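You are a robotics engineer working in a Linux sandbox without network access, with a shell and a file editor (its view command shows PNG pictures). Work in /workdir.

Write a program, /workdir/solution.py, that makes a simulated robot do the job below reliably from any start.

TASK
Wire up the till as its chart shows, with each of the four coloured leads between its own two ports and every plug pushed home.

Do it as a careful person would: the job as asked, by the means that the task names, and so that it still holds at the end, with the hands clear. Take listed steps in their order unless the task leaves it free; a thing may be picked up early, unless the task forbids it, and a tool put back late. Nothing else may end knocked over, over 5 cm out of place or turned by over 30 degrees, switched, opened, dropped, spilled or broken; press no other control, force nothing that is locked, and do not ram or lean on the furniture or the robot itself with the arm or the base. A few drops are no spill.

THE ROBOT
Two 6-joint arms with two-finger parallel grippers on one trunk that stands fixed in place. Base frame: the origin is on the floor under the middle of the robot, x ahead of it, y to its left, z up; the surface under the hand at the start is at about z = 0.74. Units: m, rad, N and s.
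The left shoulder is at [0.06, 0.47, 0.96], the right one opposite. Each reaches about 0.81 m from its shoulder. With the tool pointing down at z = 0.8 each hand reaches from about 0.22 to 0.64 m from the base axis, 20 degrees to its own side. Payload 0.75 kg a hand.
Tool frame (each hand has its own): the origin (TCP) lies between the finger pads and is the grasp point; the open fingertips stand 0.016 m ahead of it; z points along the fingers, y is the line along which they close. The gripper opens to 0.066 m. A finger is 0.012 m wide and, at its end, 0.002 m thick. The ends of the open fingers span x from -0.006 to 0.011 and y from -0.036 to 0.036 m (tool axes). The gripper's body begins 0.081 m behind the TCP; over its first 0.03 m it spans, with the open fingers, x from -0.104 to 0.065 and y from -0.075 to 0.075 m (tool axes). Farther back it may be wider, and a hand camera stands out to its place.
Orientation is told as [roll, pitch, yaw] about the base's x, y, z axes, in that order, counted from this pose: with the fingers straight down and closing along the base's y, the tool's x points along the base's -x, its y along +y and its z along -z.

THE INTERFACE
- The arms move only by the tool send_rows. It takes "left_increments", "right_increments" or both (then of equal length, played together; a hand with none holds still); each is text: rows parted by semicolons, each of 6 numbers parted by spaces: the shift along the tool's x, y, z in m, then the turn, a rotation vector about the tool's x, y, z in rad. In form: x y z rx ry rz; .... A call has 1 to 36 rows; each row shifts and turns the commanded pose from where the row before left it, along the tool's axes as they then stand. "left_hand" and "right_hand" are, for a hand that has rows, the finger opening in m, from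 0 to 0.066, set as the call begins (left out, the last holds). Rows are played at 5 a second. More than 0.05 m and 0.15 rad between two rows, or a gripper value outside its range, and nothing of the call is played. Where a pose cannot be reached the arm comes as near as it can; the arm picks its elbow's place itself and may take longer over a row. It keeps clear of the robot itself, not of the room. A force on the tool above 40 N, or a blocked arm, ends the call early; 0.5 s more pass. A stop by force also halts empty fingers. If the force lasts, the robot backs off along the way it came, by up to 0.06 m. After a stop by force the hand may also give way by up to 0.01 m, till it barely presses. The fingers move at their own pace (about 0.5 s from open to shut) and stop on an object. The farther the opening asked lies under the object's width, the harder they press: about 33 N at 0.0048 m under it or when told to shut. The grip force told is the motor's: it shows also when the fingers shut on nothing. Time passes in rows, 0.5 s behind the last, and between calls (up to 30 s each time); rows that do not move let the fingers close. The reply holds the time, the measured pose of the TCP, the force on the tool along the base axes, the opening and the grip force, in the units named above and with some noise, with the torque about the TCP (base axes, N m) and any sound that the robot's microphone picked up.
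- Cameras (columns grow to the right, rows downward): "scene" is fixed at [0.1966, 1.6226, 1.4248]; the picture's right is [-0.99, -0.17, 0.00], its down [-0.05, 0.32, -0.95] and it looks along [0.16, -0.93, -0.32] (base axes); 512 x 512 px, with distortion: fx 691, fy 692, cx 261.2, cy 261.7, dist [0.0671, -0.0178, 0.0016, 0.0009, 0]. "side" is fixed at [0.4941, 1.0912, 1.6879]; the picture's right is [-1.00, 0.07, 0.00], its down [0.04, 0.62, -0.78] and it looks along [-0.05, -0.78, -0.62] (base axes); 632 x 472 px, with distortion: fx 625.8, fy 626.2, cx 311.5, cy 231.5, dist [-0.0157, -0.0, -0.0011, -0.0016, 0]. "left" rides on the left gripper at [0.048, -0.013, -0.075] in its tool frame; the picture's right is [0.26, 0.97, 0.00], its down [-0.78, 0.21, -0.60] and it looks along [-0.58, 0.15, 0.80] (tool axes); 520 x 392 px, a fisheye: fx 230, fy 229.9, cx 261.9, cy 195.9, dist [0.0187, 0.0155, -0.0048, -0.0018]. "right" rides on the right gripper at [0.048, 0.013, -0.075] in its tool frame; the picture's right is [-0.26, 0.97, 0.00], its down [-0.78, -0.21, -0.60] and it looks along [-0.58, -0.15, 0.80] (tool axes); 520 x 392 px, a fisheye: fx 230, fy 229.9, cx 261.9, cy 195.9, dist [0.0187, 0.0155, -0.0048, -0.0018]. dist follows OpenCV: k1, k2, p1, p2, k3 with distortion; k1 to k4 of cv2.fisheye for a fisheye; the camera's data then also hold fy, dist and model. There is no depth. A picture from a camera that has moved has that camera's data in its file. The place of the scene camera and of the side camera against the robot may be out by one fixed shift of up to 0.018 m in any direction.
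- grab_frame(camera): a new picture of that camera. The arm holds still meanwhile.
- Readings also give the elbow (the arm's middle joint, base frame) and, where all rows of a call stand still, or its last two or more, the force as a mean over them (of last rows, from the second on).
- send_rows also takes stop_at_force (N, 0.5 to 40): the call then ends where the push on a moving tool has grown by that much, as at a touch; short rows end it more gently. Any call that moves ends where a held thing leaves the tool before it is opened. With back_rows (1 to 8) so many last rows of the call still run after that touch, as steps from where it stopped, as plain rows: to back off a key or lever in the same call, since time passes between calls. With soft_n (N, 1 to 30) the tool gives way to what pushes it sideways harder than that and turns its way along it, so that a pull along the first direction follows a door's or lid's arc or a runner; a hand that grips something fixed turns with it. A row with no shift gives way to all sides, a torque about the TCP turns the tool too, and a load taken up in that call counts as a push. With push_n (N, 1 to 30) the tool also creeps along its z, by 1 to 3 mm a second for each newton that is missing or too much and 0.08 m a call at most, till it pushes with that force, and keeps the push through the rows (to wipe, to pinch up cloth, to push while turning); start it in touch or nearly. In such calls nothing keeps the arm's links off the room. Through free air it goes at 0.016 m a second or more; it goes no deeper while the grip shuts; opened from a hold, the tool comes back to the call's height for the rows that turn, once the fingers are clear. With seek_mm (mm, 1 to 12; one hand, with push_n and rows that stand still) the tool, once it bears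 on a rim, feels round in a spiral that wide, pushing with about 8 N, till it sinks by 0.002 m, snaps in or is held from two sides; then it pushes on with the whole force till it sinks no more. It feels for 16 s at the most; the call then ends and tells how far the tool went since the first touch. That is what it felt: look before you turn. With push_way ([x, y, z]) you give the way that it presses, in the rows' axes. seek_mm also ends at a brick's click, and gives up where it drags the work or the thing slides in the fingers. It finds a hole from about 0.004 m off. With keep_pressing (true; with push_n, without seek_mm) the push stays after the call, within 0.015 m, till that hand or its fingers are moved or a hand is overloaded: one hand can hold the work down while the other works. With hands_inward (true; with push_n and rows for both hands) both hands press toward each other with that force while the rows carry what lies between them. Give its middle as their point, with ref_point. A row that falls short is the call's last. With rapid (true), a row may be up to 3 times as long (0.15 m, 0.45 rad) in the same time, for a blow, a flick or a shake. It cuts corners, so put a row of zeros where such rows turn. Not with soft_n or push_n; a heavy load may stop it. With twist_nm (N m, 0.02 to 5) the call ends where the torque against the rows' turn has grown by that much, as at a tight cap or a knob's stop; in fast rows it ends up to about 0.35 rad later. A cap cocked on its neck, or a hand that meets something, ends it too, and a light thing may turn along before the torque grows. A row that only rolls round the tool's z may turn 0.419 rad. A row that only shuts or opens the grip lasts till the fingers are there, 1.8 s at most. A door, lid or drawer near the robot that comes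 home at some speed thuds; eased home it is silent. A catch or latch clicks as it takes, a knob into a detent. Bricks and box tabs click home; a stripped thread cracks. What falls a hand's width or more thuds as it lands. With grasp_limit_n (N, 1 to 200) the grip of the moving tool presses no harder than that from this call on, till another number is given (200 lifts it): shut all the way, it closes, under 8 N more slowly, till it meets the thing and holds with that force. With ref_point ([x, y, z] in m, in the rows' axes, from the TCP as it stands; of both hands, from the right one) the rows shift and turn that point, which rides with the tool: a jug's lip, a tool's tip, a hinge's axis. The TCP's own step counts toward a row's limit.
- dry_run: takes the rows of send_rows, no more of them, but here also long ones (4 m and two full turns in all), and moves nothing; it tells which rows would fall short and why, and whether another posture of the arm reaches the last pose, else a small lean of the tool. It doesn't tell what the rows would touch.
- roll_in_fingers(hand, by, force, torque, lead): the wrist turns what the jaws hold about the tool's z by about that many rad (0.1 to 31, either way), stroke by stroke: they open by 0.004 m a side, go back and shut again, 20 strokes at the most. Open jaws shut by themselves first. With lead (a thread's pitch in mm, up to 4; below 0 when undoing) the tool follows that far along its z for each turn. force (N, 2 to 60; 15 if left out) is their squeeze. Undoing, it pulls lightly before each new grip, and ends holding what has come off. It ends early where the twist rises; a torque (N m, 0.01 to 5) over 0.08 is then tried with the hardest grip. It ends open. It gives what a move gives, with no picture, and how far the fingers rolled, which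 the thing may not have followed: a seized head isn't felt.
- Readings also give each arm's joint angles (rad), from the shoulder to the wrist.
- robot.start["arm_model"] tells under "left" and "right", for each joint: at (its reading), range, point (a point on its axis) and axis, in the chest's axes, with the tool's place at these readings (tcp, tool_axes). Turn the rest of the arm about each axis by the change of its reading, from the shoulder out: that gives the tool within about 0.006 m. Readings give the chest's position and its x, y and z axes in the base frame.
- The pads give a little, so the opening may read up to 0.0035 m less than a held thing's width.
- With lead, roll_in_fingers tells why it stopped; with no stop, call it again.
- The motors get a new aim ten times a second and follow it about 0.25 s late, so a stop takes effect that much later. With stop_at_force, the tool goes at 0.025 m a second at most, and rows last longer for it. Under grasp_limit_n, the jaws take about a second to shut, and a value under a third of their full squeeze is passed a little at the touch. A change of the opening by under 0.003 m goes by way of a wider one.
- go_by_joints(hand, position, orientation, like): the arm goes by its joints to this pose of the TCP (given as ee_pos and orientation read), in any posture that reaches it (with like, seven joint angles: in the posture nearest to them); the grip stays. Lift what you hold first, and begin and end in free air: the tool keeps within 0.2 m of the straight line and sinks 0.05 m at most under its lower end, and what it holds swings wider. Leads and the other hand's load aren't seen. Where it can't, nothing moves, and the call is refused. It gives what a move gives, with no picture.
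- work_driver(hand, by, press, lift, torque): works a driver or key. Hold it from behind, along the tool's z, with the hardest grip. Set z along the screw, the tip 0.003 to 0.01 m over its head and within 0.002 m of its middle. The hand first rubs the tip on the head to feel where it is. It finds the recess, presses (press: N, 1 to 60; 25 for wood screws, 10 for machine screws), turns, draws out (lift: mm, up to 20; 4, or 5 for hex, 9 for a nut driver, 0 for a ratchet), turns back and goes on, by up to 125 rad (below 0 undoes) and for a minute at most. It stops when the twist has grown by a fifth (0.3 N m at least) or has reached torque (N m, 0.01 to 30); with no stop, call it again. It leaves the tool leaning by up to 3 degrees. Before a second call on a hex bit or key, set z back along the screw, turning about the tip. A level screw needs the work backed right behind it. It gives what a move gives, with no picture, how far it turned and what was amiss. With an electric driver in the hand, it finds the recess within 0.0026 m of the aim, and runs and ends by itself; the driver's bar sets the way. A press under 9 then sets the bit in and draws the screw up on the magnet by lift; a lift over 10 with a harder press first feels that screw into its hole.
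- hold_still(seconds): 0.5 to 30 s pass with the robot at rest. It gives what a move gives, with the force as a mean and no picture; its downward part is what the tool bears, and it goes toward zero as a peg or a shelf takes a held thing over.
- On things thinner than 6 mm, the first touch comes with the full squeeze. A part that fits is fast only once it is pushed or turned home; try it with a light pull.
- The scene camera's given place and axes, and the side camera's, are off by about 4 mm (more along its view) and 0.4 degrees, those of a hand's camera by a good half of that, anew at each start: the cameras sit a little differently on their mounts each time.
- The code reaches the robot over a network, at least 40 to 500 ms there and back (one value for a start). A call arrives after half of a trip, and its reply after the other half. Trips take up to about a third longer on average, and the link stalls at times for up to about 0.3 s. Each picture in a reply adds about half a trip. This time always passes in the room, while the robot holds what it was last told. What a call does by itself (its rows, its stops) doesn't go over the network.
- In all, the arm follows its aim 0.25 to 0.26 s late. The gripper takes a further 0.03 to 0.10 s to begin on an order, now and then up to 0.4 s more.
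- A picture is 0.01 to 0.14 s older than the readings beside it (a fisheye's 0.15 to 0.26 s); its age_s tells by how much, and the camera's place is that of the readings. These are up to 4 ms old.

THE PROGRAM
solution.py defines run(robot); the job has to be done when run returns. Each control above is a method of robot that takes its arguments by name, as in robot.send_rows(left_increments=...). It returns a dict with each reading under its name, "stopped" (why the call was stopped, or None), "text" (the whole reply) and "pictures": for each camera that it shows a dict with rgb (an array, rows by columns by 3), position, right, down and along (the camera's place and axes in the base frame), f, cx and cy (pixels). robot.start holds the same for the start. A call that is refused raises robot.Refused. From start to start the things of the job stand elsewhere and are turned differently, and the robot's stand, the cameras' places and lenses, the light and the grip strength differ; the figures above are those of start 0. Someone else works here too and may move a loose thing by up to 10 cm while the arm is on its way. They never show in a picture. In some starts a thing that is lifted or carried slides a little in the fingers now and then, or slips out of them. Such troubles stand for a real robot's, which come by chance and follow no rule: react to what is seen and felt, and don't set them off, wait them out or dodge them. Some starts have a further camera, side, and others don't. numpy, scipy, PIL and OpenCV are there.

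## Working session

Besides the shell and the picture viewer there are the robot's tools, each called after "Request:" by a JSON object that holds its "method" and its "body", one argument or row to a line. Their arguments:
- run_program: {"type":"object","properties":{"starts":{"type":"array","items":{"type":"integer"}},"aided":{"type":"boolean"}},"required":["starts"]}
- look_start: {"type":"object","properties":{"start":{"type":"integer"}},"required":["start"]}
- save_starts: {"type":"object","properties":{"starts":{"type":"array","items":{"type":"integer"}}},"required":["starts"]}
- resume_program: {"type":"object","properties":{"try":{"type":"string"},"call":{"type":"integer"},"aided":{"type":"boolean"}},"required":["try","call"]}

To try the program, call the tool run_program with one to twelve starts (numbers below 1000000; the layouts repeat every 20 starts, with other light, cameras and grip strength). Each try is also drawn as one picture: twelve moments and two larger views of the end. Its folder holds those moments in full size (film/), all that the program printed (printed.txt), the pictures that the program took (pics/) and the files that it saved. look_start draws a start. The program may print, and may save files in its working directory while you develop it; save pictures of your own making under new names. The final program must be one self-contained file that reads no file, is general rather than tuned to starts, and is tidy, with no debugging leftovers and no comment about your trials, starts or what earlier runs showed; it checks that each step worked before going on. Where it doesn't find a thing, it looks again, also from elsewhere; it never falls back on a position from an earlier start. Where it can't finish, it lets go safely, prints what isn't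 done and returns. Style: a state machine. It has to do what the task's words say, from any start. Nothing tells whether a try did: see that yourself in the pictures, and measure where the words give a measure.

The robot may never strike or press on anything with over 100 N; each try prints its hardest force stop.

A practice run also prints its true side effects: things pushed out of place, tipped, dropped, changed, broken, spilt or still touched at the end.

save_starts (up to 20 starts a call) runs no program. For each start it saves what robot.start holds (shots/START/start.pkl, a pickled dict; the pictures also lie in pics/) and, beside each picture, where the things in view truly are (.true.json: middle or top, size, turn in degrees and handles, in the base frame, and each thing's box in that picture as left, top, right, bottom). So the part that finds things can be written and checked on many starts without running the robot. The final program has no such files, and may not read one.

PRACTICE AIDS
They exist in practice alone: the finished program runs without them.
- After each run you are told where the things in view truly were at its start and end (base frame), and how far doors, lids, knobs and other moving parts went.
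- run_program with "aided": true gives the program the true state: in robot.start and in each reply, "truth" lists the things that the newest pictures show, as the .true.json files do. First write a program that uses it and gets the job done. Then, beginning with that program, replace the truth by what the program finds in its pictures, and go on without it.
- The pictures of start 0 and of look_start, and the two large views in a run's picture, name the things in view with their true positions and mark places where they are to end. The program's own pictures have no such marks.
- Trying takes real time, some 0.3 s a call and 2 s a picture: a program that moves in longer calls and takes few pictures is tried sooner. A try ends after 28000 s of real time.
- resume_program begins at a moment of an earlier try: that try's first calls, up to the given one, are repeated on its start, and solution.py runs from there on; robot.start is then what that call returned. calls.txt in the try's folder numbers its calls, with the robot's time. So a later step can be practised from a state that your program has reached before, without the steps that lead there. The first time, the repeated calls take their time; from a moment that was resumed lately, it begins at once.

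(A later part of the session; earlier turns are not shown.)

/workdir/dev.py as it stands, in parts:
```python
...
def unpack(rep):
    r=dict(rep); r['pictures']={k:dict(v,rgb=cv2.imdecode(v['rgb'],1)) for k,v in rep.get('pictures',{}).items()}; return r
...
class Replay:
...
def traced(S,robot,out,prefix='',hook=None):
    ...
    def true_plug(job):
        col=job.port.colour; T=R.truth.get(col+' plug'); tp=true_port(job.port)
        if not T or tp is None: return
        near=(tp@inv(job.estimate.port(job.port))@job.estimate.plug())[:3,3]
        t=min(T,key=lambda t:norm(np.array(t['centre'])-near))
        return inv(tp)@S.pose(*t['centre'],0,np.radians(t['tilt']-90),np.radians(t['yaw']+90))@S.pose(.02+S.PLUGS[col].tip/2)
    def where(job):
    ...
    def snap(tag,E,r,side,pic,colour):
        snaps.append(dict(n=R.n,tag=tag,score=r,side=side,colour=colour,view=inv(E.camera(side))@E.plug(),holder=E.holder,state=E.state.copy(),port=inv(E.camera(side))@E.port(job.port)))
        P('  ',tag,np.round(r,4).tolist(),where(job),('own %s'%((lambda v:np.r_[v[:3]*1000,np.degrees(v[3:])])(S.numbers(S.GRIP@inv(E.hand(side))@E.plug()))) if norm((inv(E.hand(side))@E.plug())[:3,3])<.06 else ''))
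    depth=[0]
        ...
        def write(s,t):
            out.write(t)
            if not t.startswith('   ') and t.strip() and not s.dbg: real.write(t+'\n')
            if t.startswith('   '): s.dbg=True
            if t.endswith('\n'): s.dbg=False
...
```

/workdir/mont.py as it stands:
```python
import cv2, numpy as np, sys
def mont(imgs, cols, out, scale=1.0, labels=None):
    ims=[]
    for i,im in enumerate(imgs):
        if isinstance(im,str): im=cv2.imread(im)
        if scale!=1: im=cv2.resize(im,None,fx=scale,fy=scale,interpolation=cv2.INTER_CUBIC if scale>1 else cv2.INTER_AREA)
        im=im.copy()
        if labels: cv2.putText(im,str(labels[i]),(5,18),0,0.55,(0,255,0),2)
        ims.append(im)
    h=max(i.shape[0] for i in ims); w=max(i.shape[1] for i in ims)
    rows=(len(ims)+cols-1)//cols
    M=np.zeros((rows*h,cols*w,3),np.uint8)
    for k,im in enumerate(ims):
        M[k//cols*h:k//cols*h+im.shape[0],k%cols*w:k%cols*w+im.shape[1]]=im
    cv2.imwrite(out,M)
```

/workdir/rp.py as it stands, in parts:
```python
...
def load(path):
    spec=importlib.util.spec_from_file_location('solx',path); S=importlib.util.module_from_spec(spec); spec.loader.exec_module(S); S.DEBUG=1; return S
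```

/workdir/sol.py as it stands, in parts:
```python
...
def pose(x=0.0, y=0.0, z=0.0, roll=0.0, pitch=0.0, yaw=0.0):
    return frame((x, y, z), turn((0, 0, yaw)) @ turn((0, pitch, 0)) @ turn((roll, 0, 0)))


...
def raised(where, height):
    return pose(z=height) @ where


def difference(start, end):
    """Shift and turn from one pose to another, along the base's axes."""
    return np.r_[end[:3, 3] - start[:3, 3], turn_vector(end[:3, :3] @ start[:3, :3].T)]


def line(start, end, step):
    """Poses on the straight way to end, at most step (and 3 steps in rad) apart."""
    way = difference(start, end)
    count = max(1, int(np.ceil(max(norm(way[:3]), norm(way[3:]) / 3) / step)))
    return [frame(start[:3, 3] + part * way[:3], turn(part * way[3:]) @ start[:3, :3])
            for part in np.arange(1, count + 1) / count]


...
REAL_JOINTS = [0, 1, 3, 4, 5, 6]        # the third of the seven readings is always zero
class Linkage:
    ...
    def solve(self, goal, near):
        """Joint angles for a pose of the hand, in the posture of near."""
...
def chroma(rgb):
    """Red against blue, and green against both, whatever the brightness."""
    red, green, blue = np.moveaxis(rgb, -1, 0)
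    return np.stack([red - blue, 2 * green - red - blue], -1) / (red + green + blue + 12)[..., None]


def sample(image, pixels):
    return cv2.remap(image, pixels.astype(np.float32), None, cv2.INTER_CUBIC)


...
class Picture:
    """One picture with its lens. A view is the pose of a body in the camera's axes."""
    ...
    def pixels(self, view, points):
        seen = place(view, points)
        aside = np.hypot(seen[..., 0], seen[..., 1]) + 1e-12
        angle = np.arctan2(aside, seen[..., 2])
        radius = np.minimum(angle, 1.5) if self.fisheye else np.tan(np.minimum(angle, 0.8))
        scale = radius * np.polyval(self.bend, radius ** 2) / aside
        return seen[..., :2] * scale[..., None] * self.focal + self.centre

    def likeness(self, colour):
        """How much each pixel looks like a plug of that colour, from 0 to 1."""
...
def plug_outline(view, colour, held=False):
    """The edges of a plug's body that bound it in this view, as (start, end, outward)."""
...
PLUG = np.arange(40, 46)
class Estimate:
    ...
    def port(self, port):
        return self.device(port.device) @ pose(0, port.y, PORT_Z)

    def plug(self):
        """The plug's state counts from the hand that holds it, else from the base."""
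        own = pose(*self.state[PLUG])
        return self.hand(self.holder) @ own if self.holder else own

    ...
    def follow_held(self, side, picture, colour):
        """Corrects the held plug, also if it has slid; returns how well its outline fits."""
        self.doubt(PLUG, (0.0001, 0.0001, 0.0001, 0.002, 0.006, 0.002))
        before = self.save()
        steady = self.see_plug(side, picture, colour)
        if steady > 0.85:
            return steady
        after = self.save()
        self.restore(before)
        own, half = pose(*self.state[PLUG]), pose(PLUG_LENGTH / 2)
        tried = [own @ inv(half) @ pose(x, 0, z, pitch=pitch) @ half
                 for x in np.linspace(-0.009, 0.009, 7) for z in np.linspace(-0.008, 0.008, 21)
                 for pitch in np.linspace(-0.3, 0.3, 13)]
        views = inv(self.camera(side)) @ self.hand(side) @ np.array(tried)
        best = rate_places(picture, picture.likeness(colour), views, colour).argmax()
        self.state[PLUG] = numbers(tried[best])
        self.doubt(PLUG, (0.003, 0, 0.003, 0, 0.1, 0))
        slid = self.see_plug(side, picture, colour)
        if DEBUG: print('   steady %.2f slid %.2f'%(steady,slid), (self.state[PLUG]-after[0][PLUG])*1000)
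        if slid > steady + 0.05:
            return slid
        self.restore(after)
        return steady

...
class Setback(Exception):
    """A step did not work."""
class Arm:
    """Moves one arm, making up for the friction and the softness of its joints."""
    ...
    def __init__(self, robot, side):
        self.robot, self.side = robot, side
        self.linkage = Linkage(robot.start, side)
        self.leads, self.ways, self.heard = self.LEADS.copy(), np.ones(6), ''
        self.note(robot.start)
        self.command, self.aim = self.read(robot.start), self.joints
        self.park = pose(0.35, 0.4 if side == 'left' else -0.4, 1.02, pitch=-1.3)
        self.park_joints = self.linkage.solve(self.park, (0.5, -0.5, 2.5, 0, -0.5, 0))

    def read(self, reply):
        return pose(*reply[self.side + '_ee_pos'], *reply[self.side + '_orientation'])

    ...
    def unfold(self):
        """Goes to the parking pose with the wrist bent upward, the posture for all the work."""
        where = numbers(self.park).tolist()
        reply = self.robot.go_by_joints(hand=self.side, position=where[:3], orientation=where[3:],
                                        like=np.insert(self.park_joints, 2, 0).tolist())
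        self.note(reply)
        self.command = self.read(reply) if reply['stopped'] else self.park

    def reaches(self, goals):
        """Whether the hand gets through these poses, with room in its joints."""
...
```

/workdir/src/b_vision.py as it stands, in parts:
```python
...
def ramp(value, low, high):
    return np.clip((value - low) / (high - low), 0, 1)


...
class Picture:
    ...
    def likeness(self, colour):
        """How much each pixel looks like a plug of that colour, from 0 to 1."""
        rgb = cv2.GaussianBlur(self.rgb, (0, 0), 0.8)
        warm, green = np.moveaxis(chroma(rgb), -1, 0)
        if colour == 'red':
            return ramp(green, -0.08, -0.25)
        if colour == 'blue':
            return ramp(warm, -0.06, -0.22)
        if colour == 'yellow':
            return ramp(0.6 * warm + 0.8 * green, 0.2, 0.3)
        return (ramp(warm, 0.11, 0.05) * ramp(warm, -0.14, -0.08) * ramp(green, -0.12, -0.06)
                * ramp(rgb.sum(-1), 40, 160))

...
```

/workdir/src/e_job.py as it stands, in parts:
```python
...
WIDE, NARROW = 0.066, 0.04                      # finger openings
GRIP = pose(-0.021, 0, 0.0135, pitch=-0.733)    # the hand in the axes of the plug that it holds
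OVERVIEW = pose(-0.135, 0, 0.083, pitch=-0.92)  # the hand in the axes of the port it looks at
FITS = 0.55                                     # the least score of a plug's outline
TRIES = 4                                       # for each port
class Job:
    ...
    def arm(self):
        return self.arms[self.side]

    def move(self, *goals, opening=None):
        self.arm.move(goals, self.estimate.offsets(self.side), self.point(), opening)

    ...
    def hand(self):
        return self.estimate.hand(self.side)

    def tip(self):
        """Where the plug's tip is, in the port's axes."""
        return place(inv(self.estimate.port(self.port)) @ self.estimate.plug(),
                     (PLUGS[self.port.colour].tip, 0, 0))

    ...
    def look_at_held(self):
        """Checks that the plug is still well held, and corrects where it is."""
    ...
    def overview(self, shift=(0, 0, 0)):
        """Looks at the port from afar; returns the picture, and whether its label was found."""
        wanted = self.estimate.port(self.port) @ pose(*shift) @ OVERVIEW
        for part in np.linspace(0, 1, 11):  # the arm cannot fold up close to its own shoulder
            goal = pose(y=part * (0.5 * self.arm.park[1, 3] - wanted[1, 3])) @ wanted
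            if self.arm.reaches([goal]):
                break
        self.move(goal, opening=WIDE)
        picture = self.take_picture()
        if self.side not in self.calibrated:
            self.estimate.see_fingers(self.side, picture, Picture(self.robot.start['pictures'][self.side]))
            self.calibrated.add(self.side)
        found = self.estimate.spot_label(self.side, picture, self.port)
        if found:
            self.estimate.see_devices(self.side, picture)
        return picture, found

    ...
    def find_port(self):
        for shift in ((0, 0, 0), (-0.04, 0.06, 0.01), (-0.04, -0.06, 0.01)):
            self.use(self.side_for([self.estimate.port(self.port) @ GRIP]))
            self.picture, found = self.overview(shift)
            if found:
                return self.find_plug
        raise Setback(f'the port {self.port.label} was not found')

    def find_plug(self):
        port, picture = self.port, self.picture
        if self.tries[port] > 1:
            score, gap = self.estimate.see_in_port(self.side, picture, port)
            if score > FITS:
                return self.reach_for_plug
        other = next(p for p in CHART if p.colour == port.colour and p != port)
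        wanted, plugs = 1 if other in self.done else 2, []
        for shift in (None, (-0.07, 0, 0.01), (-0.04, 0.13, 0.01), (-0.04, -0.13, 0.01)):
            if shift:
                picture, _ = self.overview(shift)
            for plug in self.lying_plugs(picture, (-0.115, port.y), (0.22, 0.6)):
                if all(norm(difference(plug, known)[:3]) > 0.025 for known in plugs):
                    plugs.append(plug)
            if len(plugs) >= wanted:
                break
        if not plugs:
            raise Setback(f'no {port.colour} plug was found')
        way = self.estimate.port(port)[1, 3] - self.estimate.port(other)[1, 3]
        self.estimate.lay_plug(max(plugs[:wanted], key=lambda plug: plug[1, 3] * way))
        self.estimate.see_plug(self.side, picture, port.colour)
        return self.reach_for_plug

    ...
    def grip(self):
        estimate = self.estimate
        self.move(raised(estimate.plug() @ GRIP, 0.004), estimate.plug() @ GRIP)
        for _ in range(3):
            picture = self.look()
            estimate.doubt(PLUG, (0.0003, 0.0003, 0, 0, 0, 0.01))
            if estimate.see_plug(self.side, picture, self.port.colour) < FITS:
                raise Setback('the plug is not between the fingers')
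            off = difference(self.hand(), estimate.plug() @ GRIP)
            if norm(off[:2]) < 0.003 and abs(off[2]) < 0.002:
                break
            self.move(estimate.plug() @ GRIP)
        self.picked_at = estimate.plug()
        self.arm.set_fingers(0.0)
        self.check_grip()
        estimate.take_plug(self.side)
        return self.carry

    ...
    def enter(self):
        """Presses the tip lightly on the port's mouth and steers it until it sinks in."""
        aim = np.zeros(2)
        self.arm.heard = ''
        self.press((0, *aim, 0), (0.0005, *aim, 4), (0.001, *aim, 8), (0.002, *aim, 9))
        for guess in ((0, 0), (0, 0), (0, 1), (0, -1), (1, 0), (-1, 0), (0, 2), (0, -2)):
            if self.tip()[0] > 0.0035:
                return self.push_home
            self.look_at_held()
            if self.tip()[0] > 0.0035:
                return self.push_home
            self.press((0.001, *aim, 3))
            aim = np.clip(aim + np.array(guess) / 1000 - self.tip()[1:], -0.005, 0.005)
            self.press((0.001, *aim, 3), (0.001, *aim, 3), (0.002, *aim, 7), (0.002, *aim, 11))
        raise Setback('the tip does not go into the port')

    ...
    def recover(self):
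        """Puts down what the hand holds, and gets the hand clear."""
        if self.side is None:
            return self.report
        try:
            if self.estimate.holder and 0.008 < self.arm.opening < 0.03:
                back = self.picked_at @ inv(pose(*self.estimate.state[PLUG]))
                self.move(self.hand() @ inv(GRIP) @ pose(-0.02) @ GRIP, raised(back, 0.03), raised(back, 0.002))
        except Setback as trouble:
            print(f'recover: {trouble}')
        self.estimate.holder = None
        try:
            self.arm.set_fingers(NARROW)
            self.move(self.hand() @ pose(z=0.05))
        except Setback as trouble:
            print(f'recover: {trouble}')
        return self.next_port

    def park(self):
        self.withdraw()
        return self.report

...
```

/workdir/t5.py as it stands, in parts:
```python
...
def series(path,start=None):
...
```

```bash
cd /workdir; cat > t6.py <<'E'
from t5 import *
o,A=series(sys.argv[1]); np.set_printoptions(precision=1,suppress=True,linewidth=200)
for e in o:
    if e['n'] in eval(sys.argv[2]):
        a=A[e['h']]; d=difference(a.read(e['rep']),e['cmd']); jr=np.array(e['rep'][e['h']+'_joint angles'])[REAL_JOINTS]
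        print(e['n'],e['h'][0],'cart',d[:3]*1000,np.degrees(d[3:]),'dq',((e['q']-e['q0'])*1000).round().astype(int),'lead',((e['Q'][-1]-e['q'])*1000).round().astype(int),'jr-q',((jr-e['q'])*1000).round().astype(int),len(e['Q'])-1)
E
python3 t6.py runs/010_start6/log.pkl "[3,5,7,8,9,10,12,195,233]+list(range(257,314))"; python3 - <<'E'
import pickle
L=pickle.load(open('/workdir/runs/010_start6/log.pkl','rb'))
for n in (7,9,259): print(L[n][2]['text'][:420]); print('--')
E
```

```text
3 r cart [-0.8 -0.1 -0.8] [-0.3  0.1 -0.3] dq [-447  302  212 -925  170  796] lead [ 15   3   2  39  -8 -25] jr-q [ 3 -3  0  8  2 -6] 9
5 r cart [ 1.5  4.1  3.6] [ 0.2 -0.2  0.1] dq [1373 -109   -3 1600 -533 -511] lead [-10  -5 -14  -3  -2 -19] jr-q [-3 -1  1 -2  3 -1] 8
7 r cart [ 118.9 -113.1  -68.5] [-0.9  7.2 -2.5] dq [-293   22   61 -265  183   51] lead [-1448   611  -262 -1866   197   683] jr-q [-2 -3 -1  3  0 -5] 10
8 r cart [ 0.   0.1  0.3] [ 0.1  0.  -0. ] dq [ 0  3  0 -3  0  3] lead [ 0 -3  0  3  0 -3] jr-q [-3 -4  0  1  0 -4] 4
9 r cart [-19.7   3.9  20.7] [ 2.1  0.2 -0.3] dq [ 231 -203  -15  321 -177 -198] lead [ 264 -141  -48  208 -242  -44] jr-q [-6  1  0 -2  2 -2] 5
10 r cart [ 2.8 -2.  -2.5] [-0.8 -0.2  0. ] dq [-719  273  -72 -839  356  280] lead [-19  30  -1 -48 -12  31] jr-q [-1 -3 -1  1  2 -3] 6
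12 r cart [ 0.5 -1.9 -4.1] [-0.7  0.2 -0.1] dq [ 763  -99   11  756 -397 -143] lead [-10  26   5 -14  12  18] jr-q [-4 -3  0 -3  3 -3] 6
195 l cart [  1.7  -3.8 -18.4] [-0.5 -0.8 -0. ] dq [ 155   64  292 -340 -281  580] lead [  1  73 -38 -25 -17  51] jr-q [ 1  1 -2  1  0 -2] 9
233 l cart [ 0.  -2.9 -7.8] [-0.6  0.4 -0.4] dq [ 111  203  -77 -251 -240  369] lead [ -1  18 -11  -6  16  15] jr-q [ 0  1  0 -2  0  0] 9
257 l cart [ 0.5 -1.9 27.7] [-1.7 -0.8  0.6] dq [  72 -103   99   15  -47   44] lead [  2 -50   0   6 -20  -6] jr-q [-1  2 -2  0 -1  0] 5
259 l cart [-0.9  2.5 11.7] [-0.4 -0.7  0.4] dq [ -34 -801 1384 -717  143  863] lead [  7 -51   3  38 -16 -47] jr-q [-1  1  0 -2 -1  1] 14
261 l cart [ 0.9  1.   7.1] [ 0.4 -0.2  0.3] dq [-494  289  -11 -713  237  369] lead [  2 -31  -1  53  13 -57] jr-q [ 0  0 -1  0  1 -2] 7
263 l cart [ 1.   1.   6.9] [ 0.4 -0.5  0.4] dq [  13  127   -9 -106  -99  133] lead [  4 -28   3  38   7 -37] jr-q [-2 -2  0 -2  2 -1] 3
265 l cart [  1.5   0.   14.3] [-0.5 -0.9  0.2] dq [ -5 -11   0  -4  18  -4] lead [  0 -62  12  35  20 -41] jr-q [-1 -1  0 -1  2  0] 2
267 l cart [  0.5   1.   14.6] [-0.2 -0.7  0.3] dq [ -6  -1   2 -19   0  16] lead [  1 -66  14  45  25 -51] jr-q [ 0  0 -1  1  2 -1] 2
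269 l cart [  0.5   1.   13.9] [-0.1 -0.6  0.4] dq [ -4  -2   5 -11   3   9] lead [  2 -64  12  50  27 -55] jr-q [-1 -2 -1 -1  2 -2] 2
270 l cart [  1.    0.7  14.1] [-0.2 -1.   0.5] dq [-3 -3  0  0  9 -7] lead [  5 -61  12  50  18 -47] jr-q [ 0  0 -1  2  0  0] 4
271 l cart [-2.3  1.3 12.3] [ 0.  -0.8  0. ] dq [  14 -196    9  211  111 -230] lead [  9 -58  14  59   9 -63] jr-q [-2 -1 -1 -3  1  0] 4
273 l cart [ 0.9  0.8  5.4] [ 0.3 -0.2  0.3] dq [  60  110 -223  252   45 -230] lead [  1 -17  -3  42  -1 -44] jr-q [-1 -1 -2  1  1 -2] 4
275 l cart [ 0.5  0.9  5.4] [ 0.5  0.1  0.6] dq [-23  12 -18 -15  12  -4] lead [  3 -18  -6  67   0 -65] jr-q [ 0  0 -1  2  0 -4] 2
277 l cart [ 1.2  1.8  6.8] [ 0.4 -0.5  0.6] dq [ -2   3 -14  38  -5 -42] lead [  2 -20  -1  45  -9 -44] jr-q [ 0  0  0 -3 -2  2] 2
278 l cart [ 1.   1.2  6.8] [ 0.5 -0.4  0.5] dq [  3   5  -1   1 -11   6] lead [  3 -20  -3  51  -6 -53] jr-q [ 0  0 -1  0  0  1] 2
279 l cart [ 2.7 -2.2 17.3] [-0.7 -1.3  0.4] dq [-10 -11  -2 -12  23   4] lead [  5 -51  -2  60  -1 -60] jr-q [ 1  0 -1  3 -1 -1] 2
280 l cart [ 9.5 -1.5 21.2] [-1.  -2.   0.6] dq [-10  -1  -5  -1  11  -9] lead [ -9 -52 -13  47   0 -58] jr-q [ 0  0 -1  3  0 -5] 5
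282 l cart [  6.6   0.1  19.2] [-0.5 -2.1  0.7] dq [  4  -1  -3  25  -3 -21] lead [ -2 -48  -5  46 -13 -51] jr-q [ 0 -1 -1  2  0 -3] 2
283 l cart [ 2.6  8.2  6.1] [ 0.5 -0.3  1.5] dq [-10  18  11 -71 -20  46] lead [-14 -21   3  48  -6 -48] jr-q [-1  1  0  1  0 -2] 5
284 l cart [ 7.2 -0.8 12. ] [ 0.1 -1.3  0.3] dq [-19   7 -36  60  28 -52] lead [ -4 -24 -16  45  -7 -58] jr-q [-1  0  0  1 -2  0] 5
285 l cart [ 9.6 -0.2 13.5] [-0.1 -1.5  0.5] dq [ 1  1 -1  2 -2 -3] lead [-10 -26 -19  41  -6 -55] jr-q [-1  0 -1  0  2 -1] 2
286 l cart [ 1.6 -1.4 11.6] [ 0.1 -1.  -0.4] dq [ -1   0   3 -21   1  33] lead [  4 -34   2  33  -2 -45] jr-q [ 0  0 -2  4  1 -4] 2
287 l cart [  0.9   0.2  10.7] [ 0.2 -0.7  0.1] dq [  0  -1   0 -17   0  12] lead [  3 -33   2  50  -2 -57] jr-q [ 0  1 -2  2  1 -2] 4
288 l cart [  0.3   1.3  15.4] [ 0.  -1.3  0.2] dq [ 102 -168  116  179  -22  -94] lead [  7 -52   5  60 -14 -68] jr-q [-1  1  1 -3 -1  1] 5
290 l cart [-0.8 -2.1  6.6] [ 0.4 -0.2  0.3] dq [ 535   63 -201  461 -421 -116] lead [  7 -11 -15  26 -20 -33] jr-q [-2 -1 -1  1 -1 -1] 8
292 l cart [-0.4  0.6  6.2] [ 0.1  0.   0.4] dq [-280  189  -28 -142  268   81] lead [  2 -20   0  34  -7 -33] jr-q [ 0  0 -1  0  1 -2] 7
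294 l cart [-2.   4.7  5. ] [ 0.8 -0.2  0.3] dq [   2   80   -1 -102   -5  122] lead [  4 -19  14  22 -13 -23] jr-q [ 0 -1 -2  2 -1 -2] 3
296 l cart [-2.1  4.4  5.1] [ 0.9  0.   0.4] dq [  0   1   4 -14  -2  15] lead [  4 -20  10  36 -11 -38] jr-q [ 0  0  0  2  0 -3] 4
297 l cart [ 0.2 -0.1 15.8] [-1.  -0.7  0.3] dq [ -16 -154   56   28   39 -153] lead [  2 -52   8  34  -6 -37] jr-q [ 0 -1  0 -1  1  0] 5
299 l cart [ 1.6 -0.2  7.1] [ 0.1 -0.1  0.1] dq [ -34  110 -219  141   11 -202] lead [ -2 -17  -5  29  -6 -38] jr-q [-1  0  0  1  0 -1] 4
301 l cart [ 2.  -1.9  7.3] [ 0.2 -0.3 -0. ] dq [-21   8 -11  -1  10 -11] lead [  1 -14 -10  29  -9 -39] jr-q [-1  1 -1  0  0  0] 2
303 l cart [ 2.5  0.7  7.5] [ 0.7 -0.6  0.5] dq [-2  2 -8  0 -1 -6] lead [  2 -12 -10  30 -24 -38] jr-q [ 1  0 -2  0 -1 -1] 2
304 l cart [ 1.8  0.   8.5] [ 0.4 -0.3  0.3] dq [ -1   8  -6  -4 -10   2] lead [  0 -18  -7  34 -15 -42] jr-q [ 0  0 -1  0  1 -2] 2
305 l cart [ 0.3 -0.7  8.1] [ 0.6 -0.5  0.4] dq [ 0  0 -4  2 -3 -3] lead [  7 -15  -8  34 -23 -38] jr-q [ 0  0  0 -1  0 -1] 2
306 l cart [  5.5   0.3  11.2] [-0.2 -1.   0.2] dq [-18   3 -13  20  13 -18] lead [ -7 -21  -5   6 -10 -21] jr-q [ 0  1 -1  0  0  0] 5
307 l cart [ 11.    2.4  13.5] [-0.2 -1.4  0.5] dq [-17   7 -15   1  11 -26] lead [-19 -21 -12   2 -12 -24] jr-q [-1  0  0 -1  1  0] 5
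308 l cart [ 14.2   4.4  14.8] [-0.1 -1.6  0.8] dq [-1  0  1 -3  2  6] lead [-27 -22 -16   2 -13 -31] jr-q [-1  0 -1  2  0 -3] 2
309 l cart [ 1.9 -2.2 14.2] [-0.5 -0.9 -0.3] dq [ 2  0  1 -4 -2 16] lead [  1 -33   0  16  -6 -28] jr-q [-1  0 -1  1 -1 -1] 2
310 l cart [ 1.1 -0.9 13.5] [-0.3 -0.6 -0. ] dq [  0   0  -1 -12   1   9] lead [  1 -34   1  28  -8 -37] jr-q [-1  0  2 -3  2  1] 4
311 l cart [ 0.1 -0.5 17.8] [-0.6 -0.9  0.3] dq [  98 -135   98  101  -60  -25] lead [  5 -46   1  31 -21 -37] jr-q [ 0  0  1 -1  1  1] 5
313 l cart [-3.3  1.1 10.3] [ 0.4 -0.6  0.1] dq [ -434 -1006   655  -660    13    63] lead [ 15 -45 -12  73   0 -92] jr-q [ 2  1 -1  5 -3 -3] 16
time_s: 20.1
left_ee_pos: [0.3497, 0.399, 1.0141]
left_orientation: [0.01, -1.286, -0.013]
left_wrist_force: [3.8, -2.1, -0.9]
left_moment: [-0.02, 0.03, -0.1]
left_opening: 0.0662
left_grip_force: 0.1
left_joint angles: [0.625, -0.628, 0.0, 2.791, 1.229, -0.637, -0.956]
left_elbow: [-0.0443, 0.5431, 1.2407]
right_ee_pos: [0.2397, -0.3878, 0.8702]
right_orientation: [0.035, -0.895, 0.007]
right_wrist_force: [-1.1, 2.
--
time_s: 22.6
left_ee_pos: [0.3496, 0.3992, 1.0141]
left_orientation: [0.01, -1.286, -0.013]
left_wrist_force: [2.7, -2.1, -2.5]
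left_moment: [-0.01, 0.04, -0.1]
left_opening: 0.0662
left_grip_force: 0.0
left_joint angles: [0.625, -0.628, 0.0, 2.791, 1.229, -0.637, -0.956]
left_elbow: [-0.0443, 0.5431, 1.2407]
right_ee_pos: [0.2223, -0.3878, 0.8888]
right_orientation: [0.072, -0.899, -0.03]
right_wrist_force: [2.3, -0
--
time_s: 367.4
left_ee_pos: [0.2973, 0.2884, 0.8776]
left_orientation: [-0.066, -0.944, 0.098]
left_wrist_force: [2.0, -5.6, -4.6]
left_moment: [-0.06, 0.22, -0.07]
left_opening: 0.0657
left_grip_force: 0.0
left_joint angles: [1.182, 0.0, 0.0, 2.658, 1.585, -0.857, -0.564]
left_elbow: [0.0819, 0.4164, 1.261]
right_ee_pos: [0.3482, -0.4033, 1.035]
right_orientation: [0.042, -1.36, -0.04]
right_wrist_force: [0.4, 0.6, -
--
```

```bash
cd /workdir; cat > vw.py <<'E'
# vw.py rundir n1 n2 ... : crops with the fitted outline
import sys,pickle,dev
from sol import *
from mont import mont
def crop(pic,view,colour,half=55,k=3,extra=None,image=None,dots=True):
    c=pic.pixels(view,[-.010,0,0]).round().astype(int); x0,y0=np.clip(c-half,0,np.array(pic.rgb.shape[1::-1])-2*half)
    src=pic.rgb[...,::-1] if image is None else np.dstack([image*255]*3)
    im=cv2.resize((255*(src[y0:y0+2*half,x0:x0+2*half]/255)**.75).astype(np.uint8),None,fx=k,fy=k,interpolation=cv2.INTER_CUBIC)
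    f=lambda u: tuple((((u-[x0,y0]+.5)*k-.5)*16).round().astype(int).tolist())
    for v,col in ([(view,(0,255,0))] if dots else [])+([(extra,(255,0,255))] if extra is not None else []):
        for a,b,o in plug_outline(v,colour):
            for t in np.linspace(0,1,5): cv2.circle(im,f(pic.pixels(v,a+t*(b-a))),14,col,-1,cv2.LINE_AA,4)
    return cv2.rotate(im,cv2.ROTATE_180)
if __name__=='__main__':
    import glob
    ims=[];lab=[]
    for arg in sys.argv[1:]:
        run,ns=arg.split(':'); d=glob.glob('runs/'+run)[0]
        L=pickle.load(open(d+'/log.pkl','rb')); S={s['n']:s for s in pickle.load(open(d+'/snaps.pkl','rb'))}
        for n in ns.split(','):
            like=n.endswith('l'); raw=n.endswith('r'); n=int(n.strip('lr')); s=S[n]; pic=Picture(dev.unpack(L[n][2])['pictures'][s['side']])
            ims.append(crop(pic,s['view'],s['colour'],image=pic.likeness(s['colour']) if like else None,dots=not raw)); lab.append('%s:%d %.2f'%(d[-4:],n,np.ravel(s['score'])[0]))
    mont(ims,4,'v/a.png',1,lab)
E
python3 vw.py 010_start6:192,192r,192l,194,232,232r,232l,212,212r,212l,244,189
```

```text
(no output)
```

View /workdir/v/a.png

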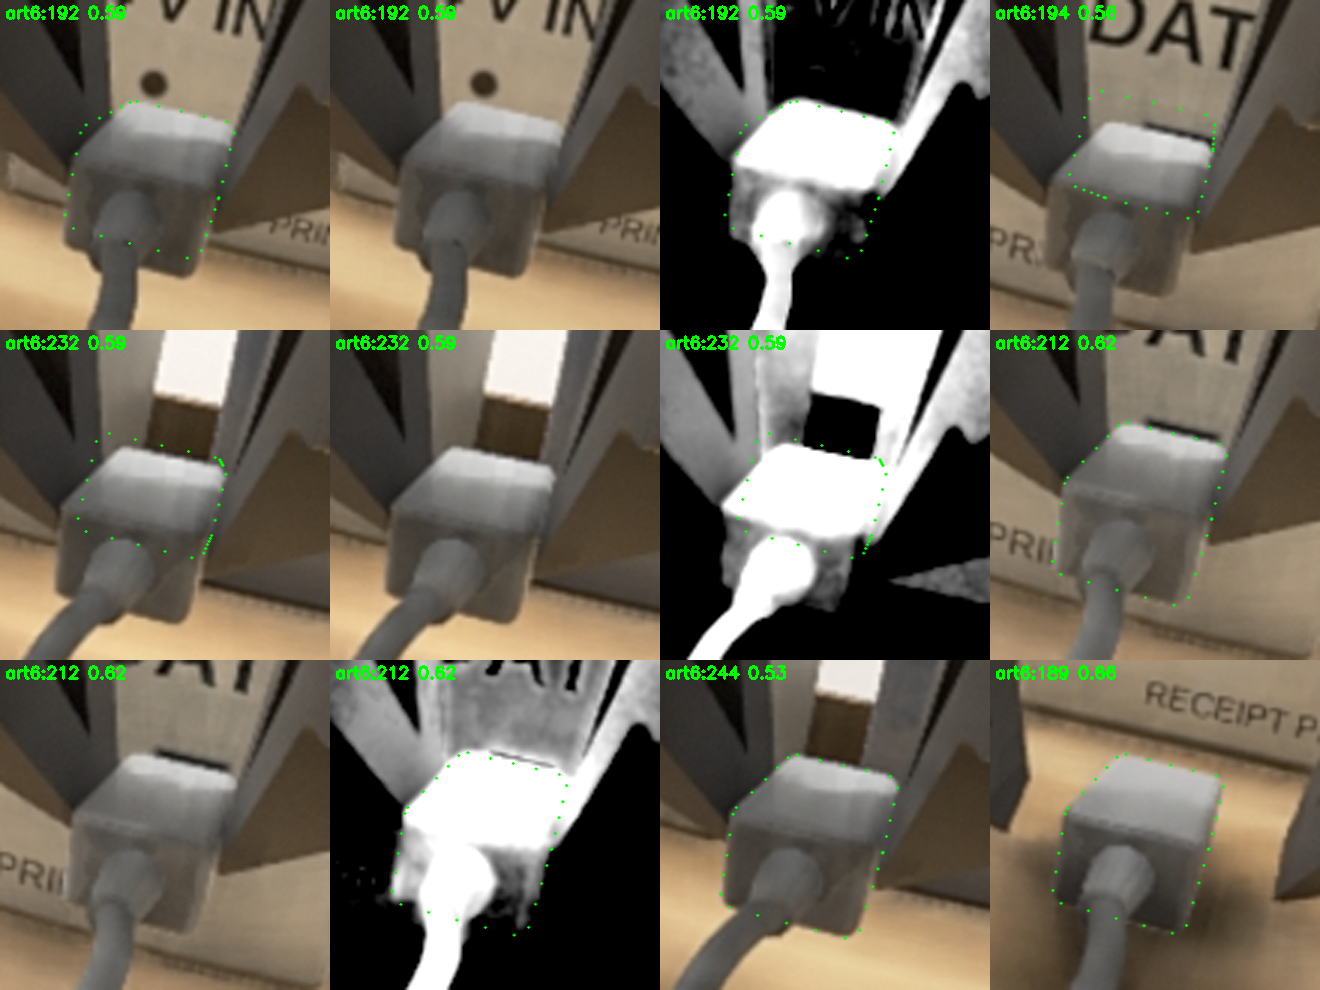

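```bash
cd /workdir; cat > t7.py <<'E'
import sys,pickle,dev,glob
from sol import *
np.set_printoptions(precision=2,suppress=True,linewidth=200)
for d in sys.argv[1:]:
    L=pickle.load(open(d+'/log.pkl','rb'))
    for s in pickle.load(open(d+'/snaps.pkl','rb')):
        if s['colour']!='grey' or np.ravel(s['score'])[0]<.5: continue
        pic=Picture(dev.unpack(L[s['n']][2])['pictures'][s['side']]); rgb=cv2.GaussianBlur(pic.rgb,(0,0),.8)
        P={'top':[(-.015,0,.007)],'rearlow':[(-.03,y,-.005) for y in(-.007,.007)],'below':[(-.03,y,-.011) for y in(-.007,.007)],'above':[(0,0,.012)]}
        o=''
        for k,p in P.items():
            c=sample(rgb,pic.pixels(s['view'],[p]))[0].mean(0); o+=' %s %3d %s'%(k,c.mean(),chroma(c))
        print(s['n'],s['tag'][:6],o)
E
python3 t7.py runs/010_start6
```

```text
185 see_pl  top 209 [ 0. -0.] rearlow 109 [ 0.07  0.01] below 158 [ 0.11  0.01] above 185 [ 0.17  0.04]
187 see_pl  top 128 [ 0.01  0.01] rearlow  31 [ 0.1   0.01] below  64 [ 0.17  0.01] above 145 [ 0.19  0.02]
189 see_pl  top 162 [ 0.01  0.  ] rearlow  22 [ 0.08 -0.01] below  42 [ 0.18  0.02] above  70 [ 0.13  0.02]
192 follow  top 178 [ 0.  0.] rearlow  44 [ 0.1   0.01] below 159 [ 0.18  0.03] above 128 [ 0.13  0.02]
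194 follow  top 103 [ 0.08  0.01] rearlow  83 [ 0.01  0.  ] below  41 [ 0.11  0.02] above 112 [ 0.09  0.02]
199 see_pl  top 195 [-0.  0.] rearlow 100 [ 0.08  0.  ] below 130 [ 0.11 -0.  ] above 168 [ 0.19  0.04]
201 see_pl  top 133 [ 0.01  0.01] rearlow  31 [ 0.15  0.02] below  67 [ 0.19  0.  ] above 166 [ 0.17  0.04]
203 see_pl  top 179 [ 0.  0.] rearlow  24 [ 0.12  0.  ] below  51 [ 0.2   0.01] above  70 [ 0.18  0.  ]
205 see_pl  top 161 [ 0.  0.] rearlow  21 [ 0.12  0.01] below  45 [ 0.2   0.02] above  61 [ 0.18  0.  ]
208 follow  top 125 [ 0.01  0.01] rearlow  51 [ 0.1   0.01] below 187 [ 0.17  0.04] above 139 [ 0.13  0.02]
210 follow  top 110 [ 0.01  0.  ] rearlow  53 [ 0.1   0.01] below  71 [ 0.17  0.  ] above 108 [ 0.09  0.02]
212 follow  top 120 [ 0.01  0.  ] rearlow  59 [ 0.1   0.02] below  56 [ 0.18  0.01] above 107 [ 0.09  0.02]
215 follow  top 100 [ 0.01  0.  ] rearlow  51 [ 0.09  0.01] below  74 [ 0.12  0.01] above  76 [ 0.07  0.01]
223 see_in  top 197 [ 0.  0.] rearlow  79 [ 0.09  0.01] below  90 [ 0.13  0.01] above 114 [ 0.09  0.02]
225 see_pl  top 214 [ 0.  0.] rearlow  92 [ 0.13  0.01] below 171 [ 0.1   0.01] above 182 [ 0.18  0.04]
227 see_pl  top 139 [ 0.01  0.01] rearlow  42 [ 0.12  0.01] below  77 [ 0.17  0.01] above 154 [ 0.21  0.02]
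229 see_pl  top 192 [ 0.  0.] rearlow  36 [ 0.06  0.01] below  61 [ 0.11  0.02] above  93 [ 0.17  0.01]
232 follow  top  27 [ 0.17  0.01] rearlow  43 [ 0.06  0.  ] below  47 [ 0.09  0.01] above  27 [ 0.23  0.03]
237 see_pl  top 214 [-0. -0.] rearlow  95 [ 0.11  0.  ] below 151 [ 0.1  0. ] above 192 [ 0.16  0.05]
239 see_pl  top 151 [ 0.    0.01] rearlow  33 [ 0.11  0.01] below  75 [ 0.18  0.01] above 165 [ 0.2   0.03]
241 see_pl  top 179 [ 0.  0.] rearlow  31 [ 0.07  0.01] below  58 [ 0.11  0.01] above 101 [ 0.17  0.01]
244 follow  top 149 [ 0.  0.] rearlow  44 [ 0.11  0.01] below 119 [ 0.13  0.04] above  23 [ 0.25  0.02]
246 follow  top 129 [-0. -0.] rearlow  53 [ 0.1   0.02] below  56 [ 0.08  0.01] above  42 [-0. -0.]
248 follow  top 112 [ 0.  0.] rearlow  55 [ 0.1   0.01] below  44 [ 0.05  0.01] above  36 [-0.01 -0.01]
258 see_in  top 175 [-0. -0.] rearlow  69 [ 0.06  0.  ] below  79 [ 0.03  0.  ] above  51 [ 0.01 -0.  ]
```

```bash
cd /workdir; python3 - <<'E'
p='src/e_job.py'; s=open(p).read()
def rep(a,b):
    global s
    assert a in s,a
    s=s.replace(a,b)
rep("OVERVIEW = pose(-0.135, 0, 0.083, pitch=-0.92)","OVERVIEW = pose(-0.12, 0, 0.05, pitch=-0.78)")
rep('''        wanted = self.estimate.port(self.port) @ pose(*shift) @ OVERVIEW
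        for part in np.linspace(0, 1, 11):  # the arm cannot fold up close to its own shoulder
            goal = pose(y=part * (0.5 * self.arm.park[1, 3] - wanted[1, 3])) @ wanted
            if self.arm.reaches([goal]):
                break
        self.move(goal, opening=WIDE)
''','''        goal = self.estimate.port(self.port) @ pose(*shift) @ OVERVIEW
        goal[0, 3] = max(goal[0, 3], NEAREST)
        self.move(goal, opening=WIDE)
''')
rep("FITS = 0.55 ","NEAREST = 0.3                                   # x of a hand that looks; the arm folds no closer\nFITS = 0.55 ")
rep('''((0, 0, 0), (-0.04, 0.06, 0.01), (-0.04, -0.06, 0.01))''','''((0, 0, 0), (-0.03, 0.06, 0.01), (-0.03, -0.06, 0.01))''')
rep('''        wanted, plugs = 1 if other in self.done else 2, []
        for shift in (None, (-0.07, 0, 0.01), (-0.04, 0.13, 0.01), (-0.04, -0.13, 0.01)):
''','''        wanted, plugs = 1 if other in self.done else 2, []
        way = np.sign(self.estimate.port(port)[1, 3] - self.estimate.port(other)[1, 3])
        for shift in (None, (-0.06, 0, 0.01), (-0.04, -0.13 * way, 0.01), (-0.04, 0.13 * way, 0.01)):
''')
rep('''            if len(plugs) >= wanted:
                break
        if not plugs:
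            raise Setback(f'no {port.colour} plug was found')
        way = self.estimate.port(port)[1, 3] - self.estimate.port(other)[1, 3]
''','''            if plugs:
                break
        else:
            raise Setback(f'no {port.colour} plug was found')
''')
rep('''                back = self.picked_at @ inv(pose(*self.estimate.state[PLUG]))
                self.move(self.hand() @ inv(GRIP) @ pose(-0.02) @ GRIP, raised(back, 0.03), raised(back, 0.002))
''','''                self.move(self.hand() @ inv(GRIP) @ pose(-0.02) @ GRIP,
                          raised(self.picked_at, 0.03), raised(self.picked_at, 0.004))
''')
rep("self.picked_at = estimate.plug()","self.picked_at = self.hand()")
rep('''            self.move(self.hand() @ pose(z=0.05))
        except Setback as trouble:
            print(f'recover: {trouble}')
''','''            self.move(raised(self.hand() @ pose(z=0.02), 0.03))
        except Setback as trouble:
            print(f'recover: {trouble}')
        if self.arm.adrift:
            self.arm.unfold()
''')
rep('''            if self.tip()[0] > 0.0035:
                return self.push_home
            self.look_at_held()
            if self.tip()[0] > 0.0035:
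''','''            if self.tip()[0] > 0.005:
                return self.push_home
            self.look_at_held()
            if self.tip()[0] > 0.004:
''')
rep("(0.001, *aim, 8), (0.002, *aim, 9))","(0.002, *aim, 7), (0.003, *aim, 9), (0.004, *aim, 9))")
rep("(0.001, *aim, 3), (0.001, *aim, 3), (0.002, *aim, 7), (0.002, *aim, 11))","(0.001, *aim, 3), (0.001, *aim, 3), (0.002, *aim, 7), (0.004, *aim, 9))")
open(p,'w').write(s)
p='src/d_arm.py'; s=open(p).read()
rep('''                self.command = self.read(reply)
                raise''','''                self.command, self.adrift = self.read(reply), True
                raise''')
rep('''        self.command = self.read(reply) if reply['stopped'] else self.park
''','''        self.adrift = bool(reply['stopped'])
        self.command = self.read(reply) if self.adrift else self.park
''')
rep("        self.command, self.aim = self.read(robot.start), self.joints\n","        self.command, self.aim = self.read(robot.start), self.joints\n        self.adrift = True  # the robot's commanded pose may differ from self.command\n")
open(p,'w').write(s)
p='src/c_est.py'; s=open(p).read()
rep("slid > steady + 0.05","slid > steady + 0.1")
open(p,'w').write(s)
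p='src/b_vision.py'; s=open(p).read()
rep("ramp(warm, 0.11, 0.05)","ramp(warm, 0.14, 0.07)")
open(p,'w').write(s)
p='dev.py'; s=open(p).read()
rep("np.radians(t['tilt']-90)","np.radians(90-t['tilt'])")
rep("np.round(r,4).tolist()","np.round(np.float64(r),4).tolist()")
open(p,'w').write(s)
E
sh build.sh; python3 - <<'E'
from sol import *
import pickle
np.set_printoptions(precision=2,suppress=True,linewidth=200)
class R: start=pickle.load(open('/workdir/shots/0/start.pkl','rb'))
a=Arm(R,'left')
for y in (.5,.44,.38,.3,.1,-.05):
  for x in (.3,.36,.41):
    g=pose(x,y,.841,pitch=-.78); q=a.park_joints
    for l in line(a.park,g,.03): q=a.linkage.solve(l,q)
    print(x,y,q,a.reaches([g]))
E
```

```text
0.3 0.5 [-0.29 -0.18  2.98 -0.47 -0.46  0.21] True
0.36 0.5 [-0.19 -0.03  2.79 -0.33 -0.41  0.17] True
0.41 0.5 [-0.14  0.08  2.62 -0.3  -0.35  0.18] True
0.3 0.44 [ 0.29 -0.18  2.98  0.47 -0.46 -0.22] True
0.36 0.44 [ 0.19 -0.03  2.79  0.33 -0.41 -0.17] True
0.41 0.44 [ 0.14  0.08  2.62  0.3  -0.35 -0.18] True
0.3 0.38 [ 0.73 -0.1   2.88  1.09 -0.56 -0.45] True
0.36 0.38 [ 0.51  0.02  2.72  0.88 -0.46 -0.45] True
0.41 0.38 [ 0.41  0.12  2.56  0.82 -0.39 -0.49] True
0.3 0.3 [ 1.04  0.05  2.67  1.52 -0.65 -0.62] True
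0.36 0.3 [ 0.82  0.13  2.54  1.37 -0.55 -0.69] True
0.41 0.3 [ 0.68  0.2   2.41  1.32 -0.47 -0.77] True
0.3 0.1 [ 1.31  0.44  1.96  2.04 -0.86 -1.02] True
0.36 0.1 [ 1.16  0.49  1.88  2.   -0.79 -1.13] True
0.41 0.1 [ 1.06  0.54  1.78  2.01 -0.74 -1.24] True
0.3 -0.05 [ 1.38  0.83  1.21  2.27 -1.12 -1.35] True
0.36 -0.05 [ 1.27  0.88  1.1   2.27 -1.07 -1.47] True
0.41 -0.05 [ 1.19  0.95  0.97  2.3  -1.06 -1.58] True
```

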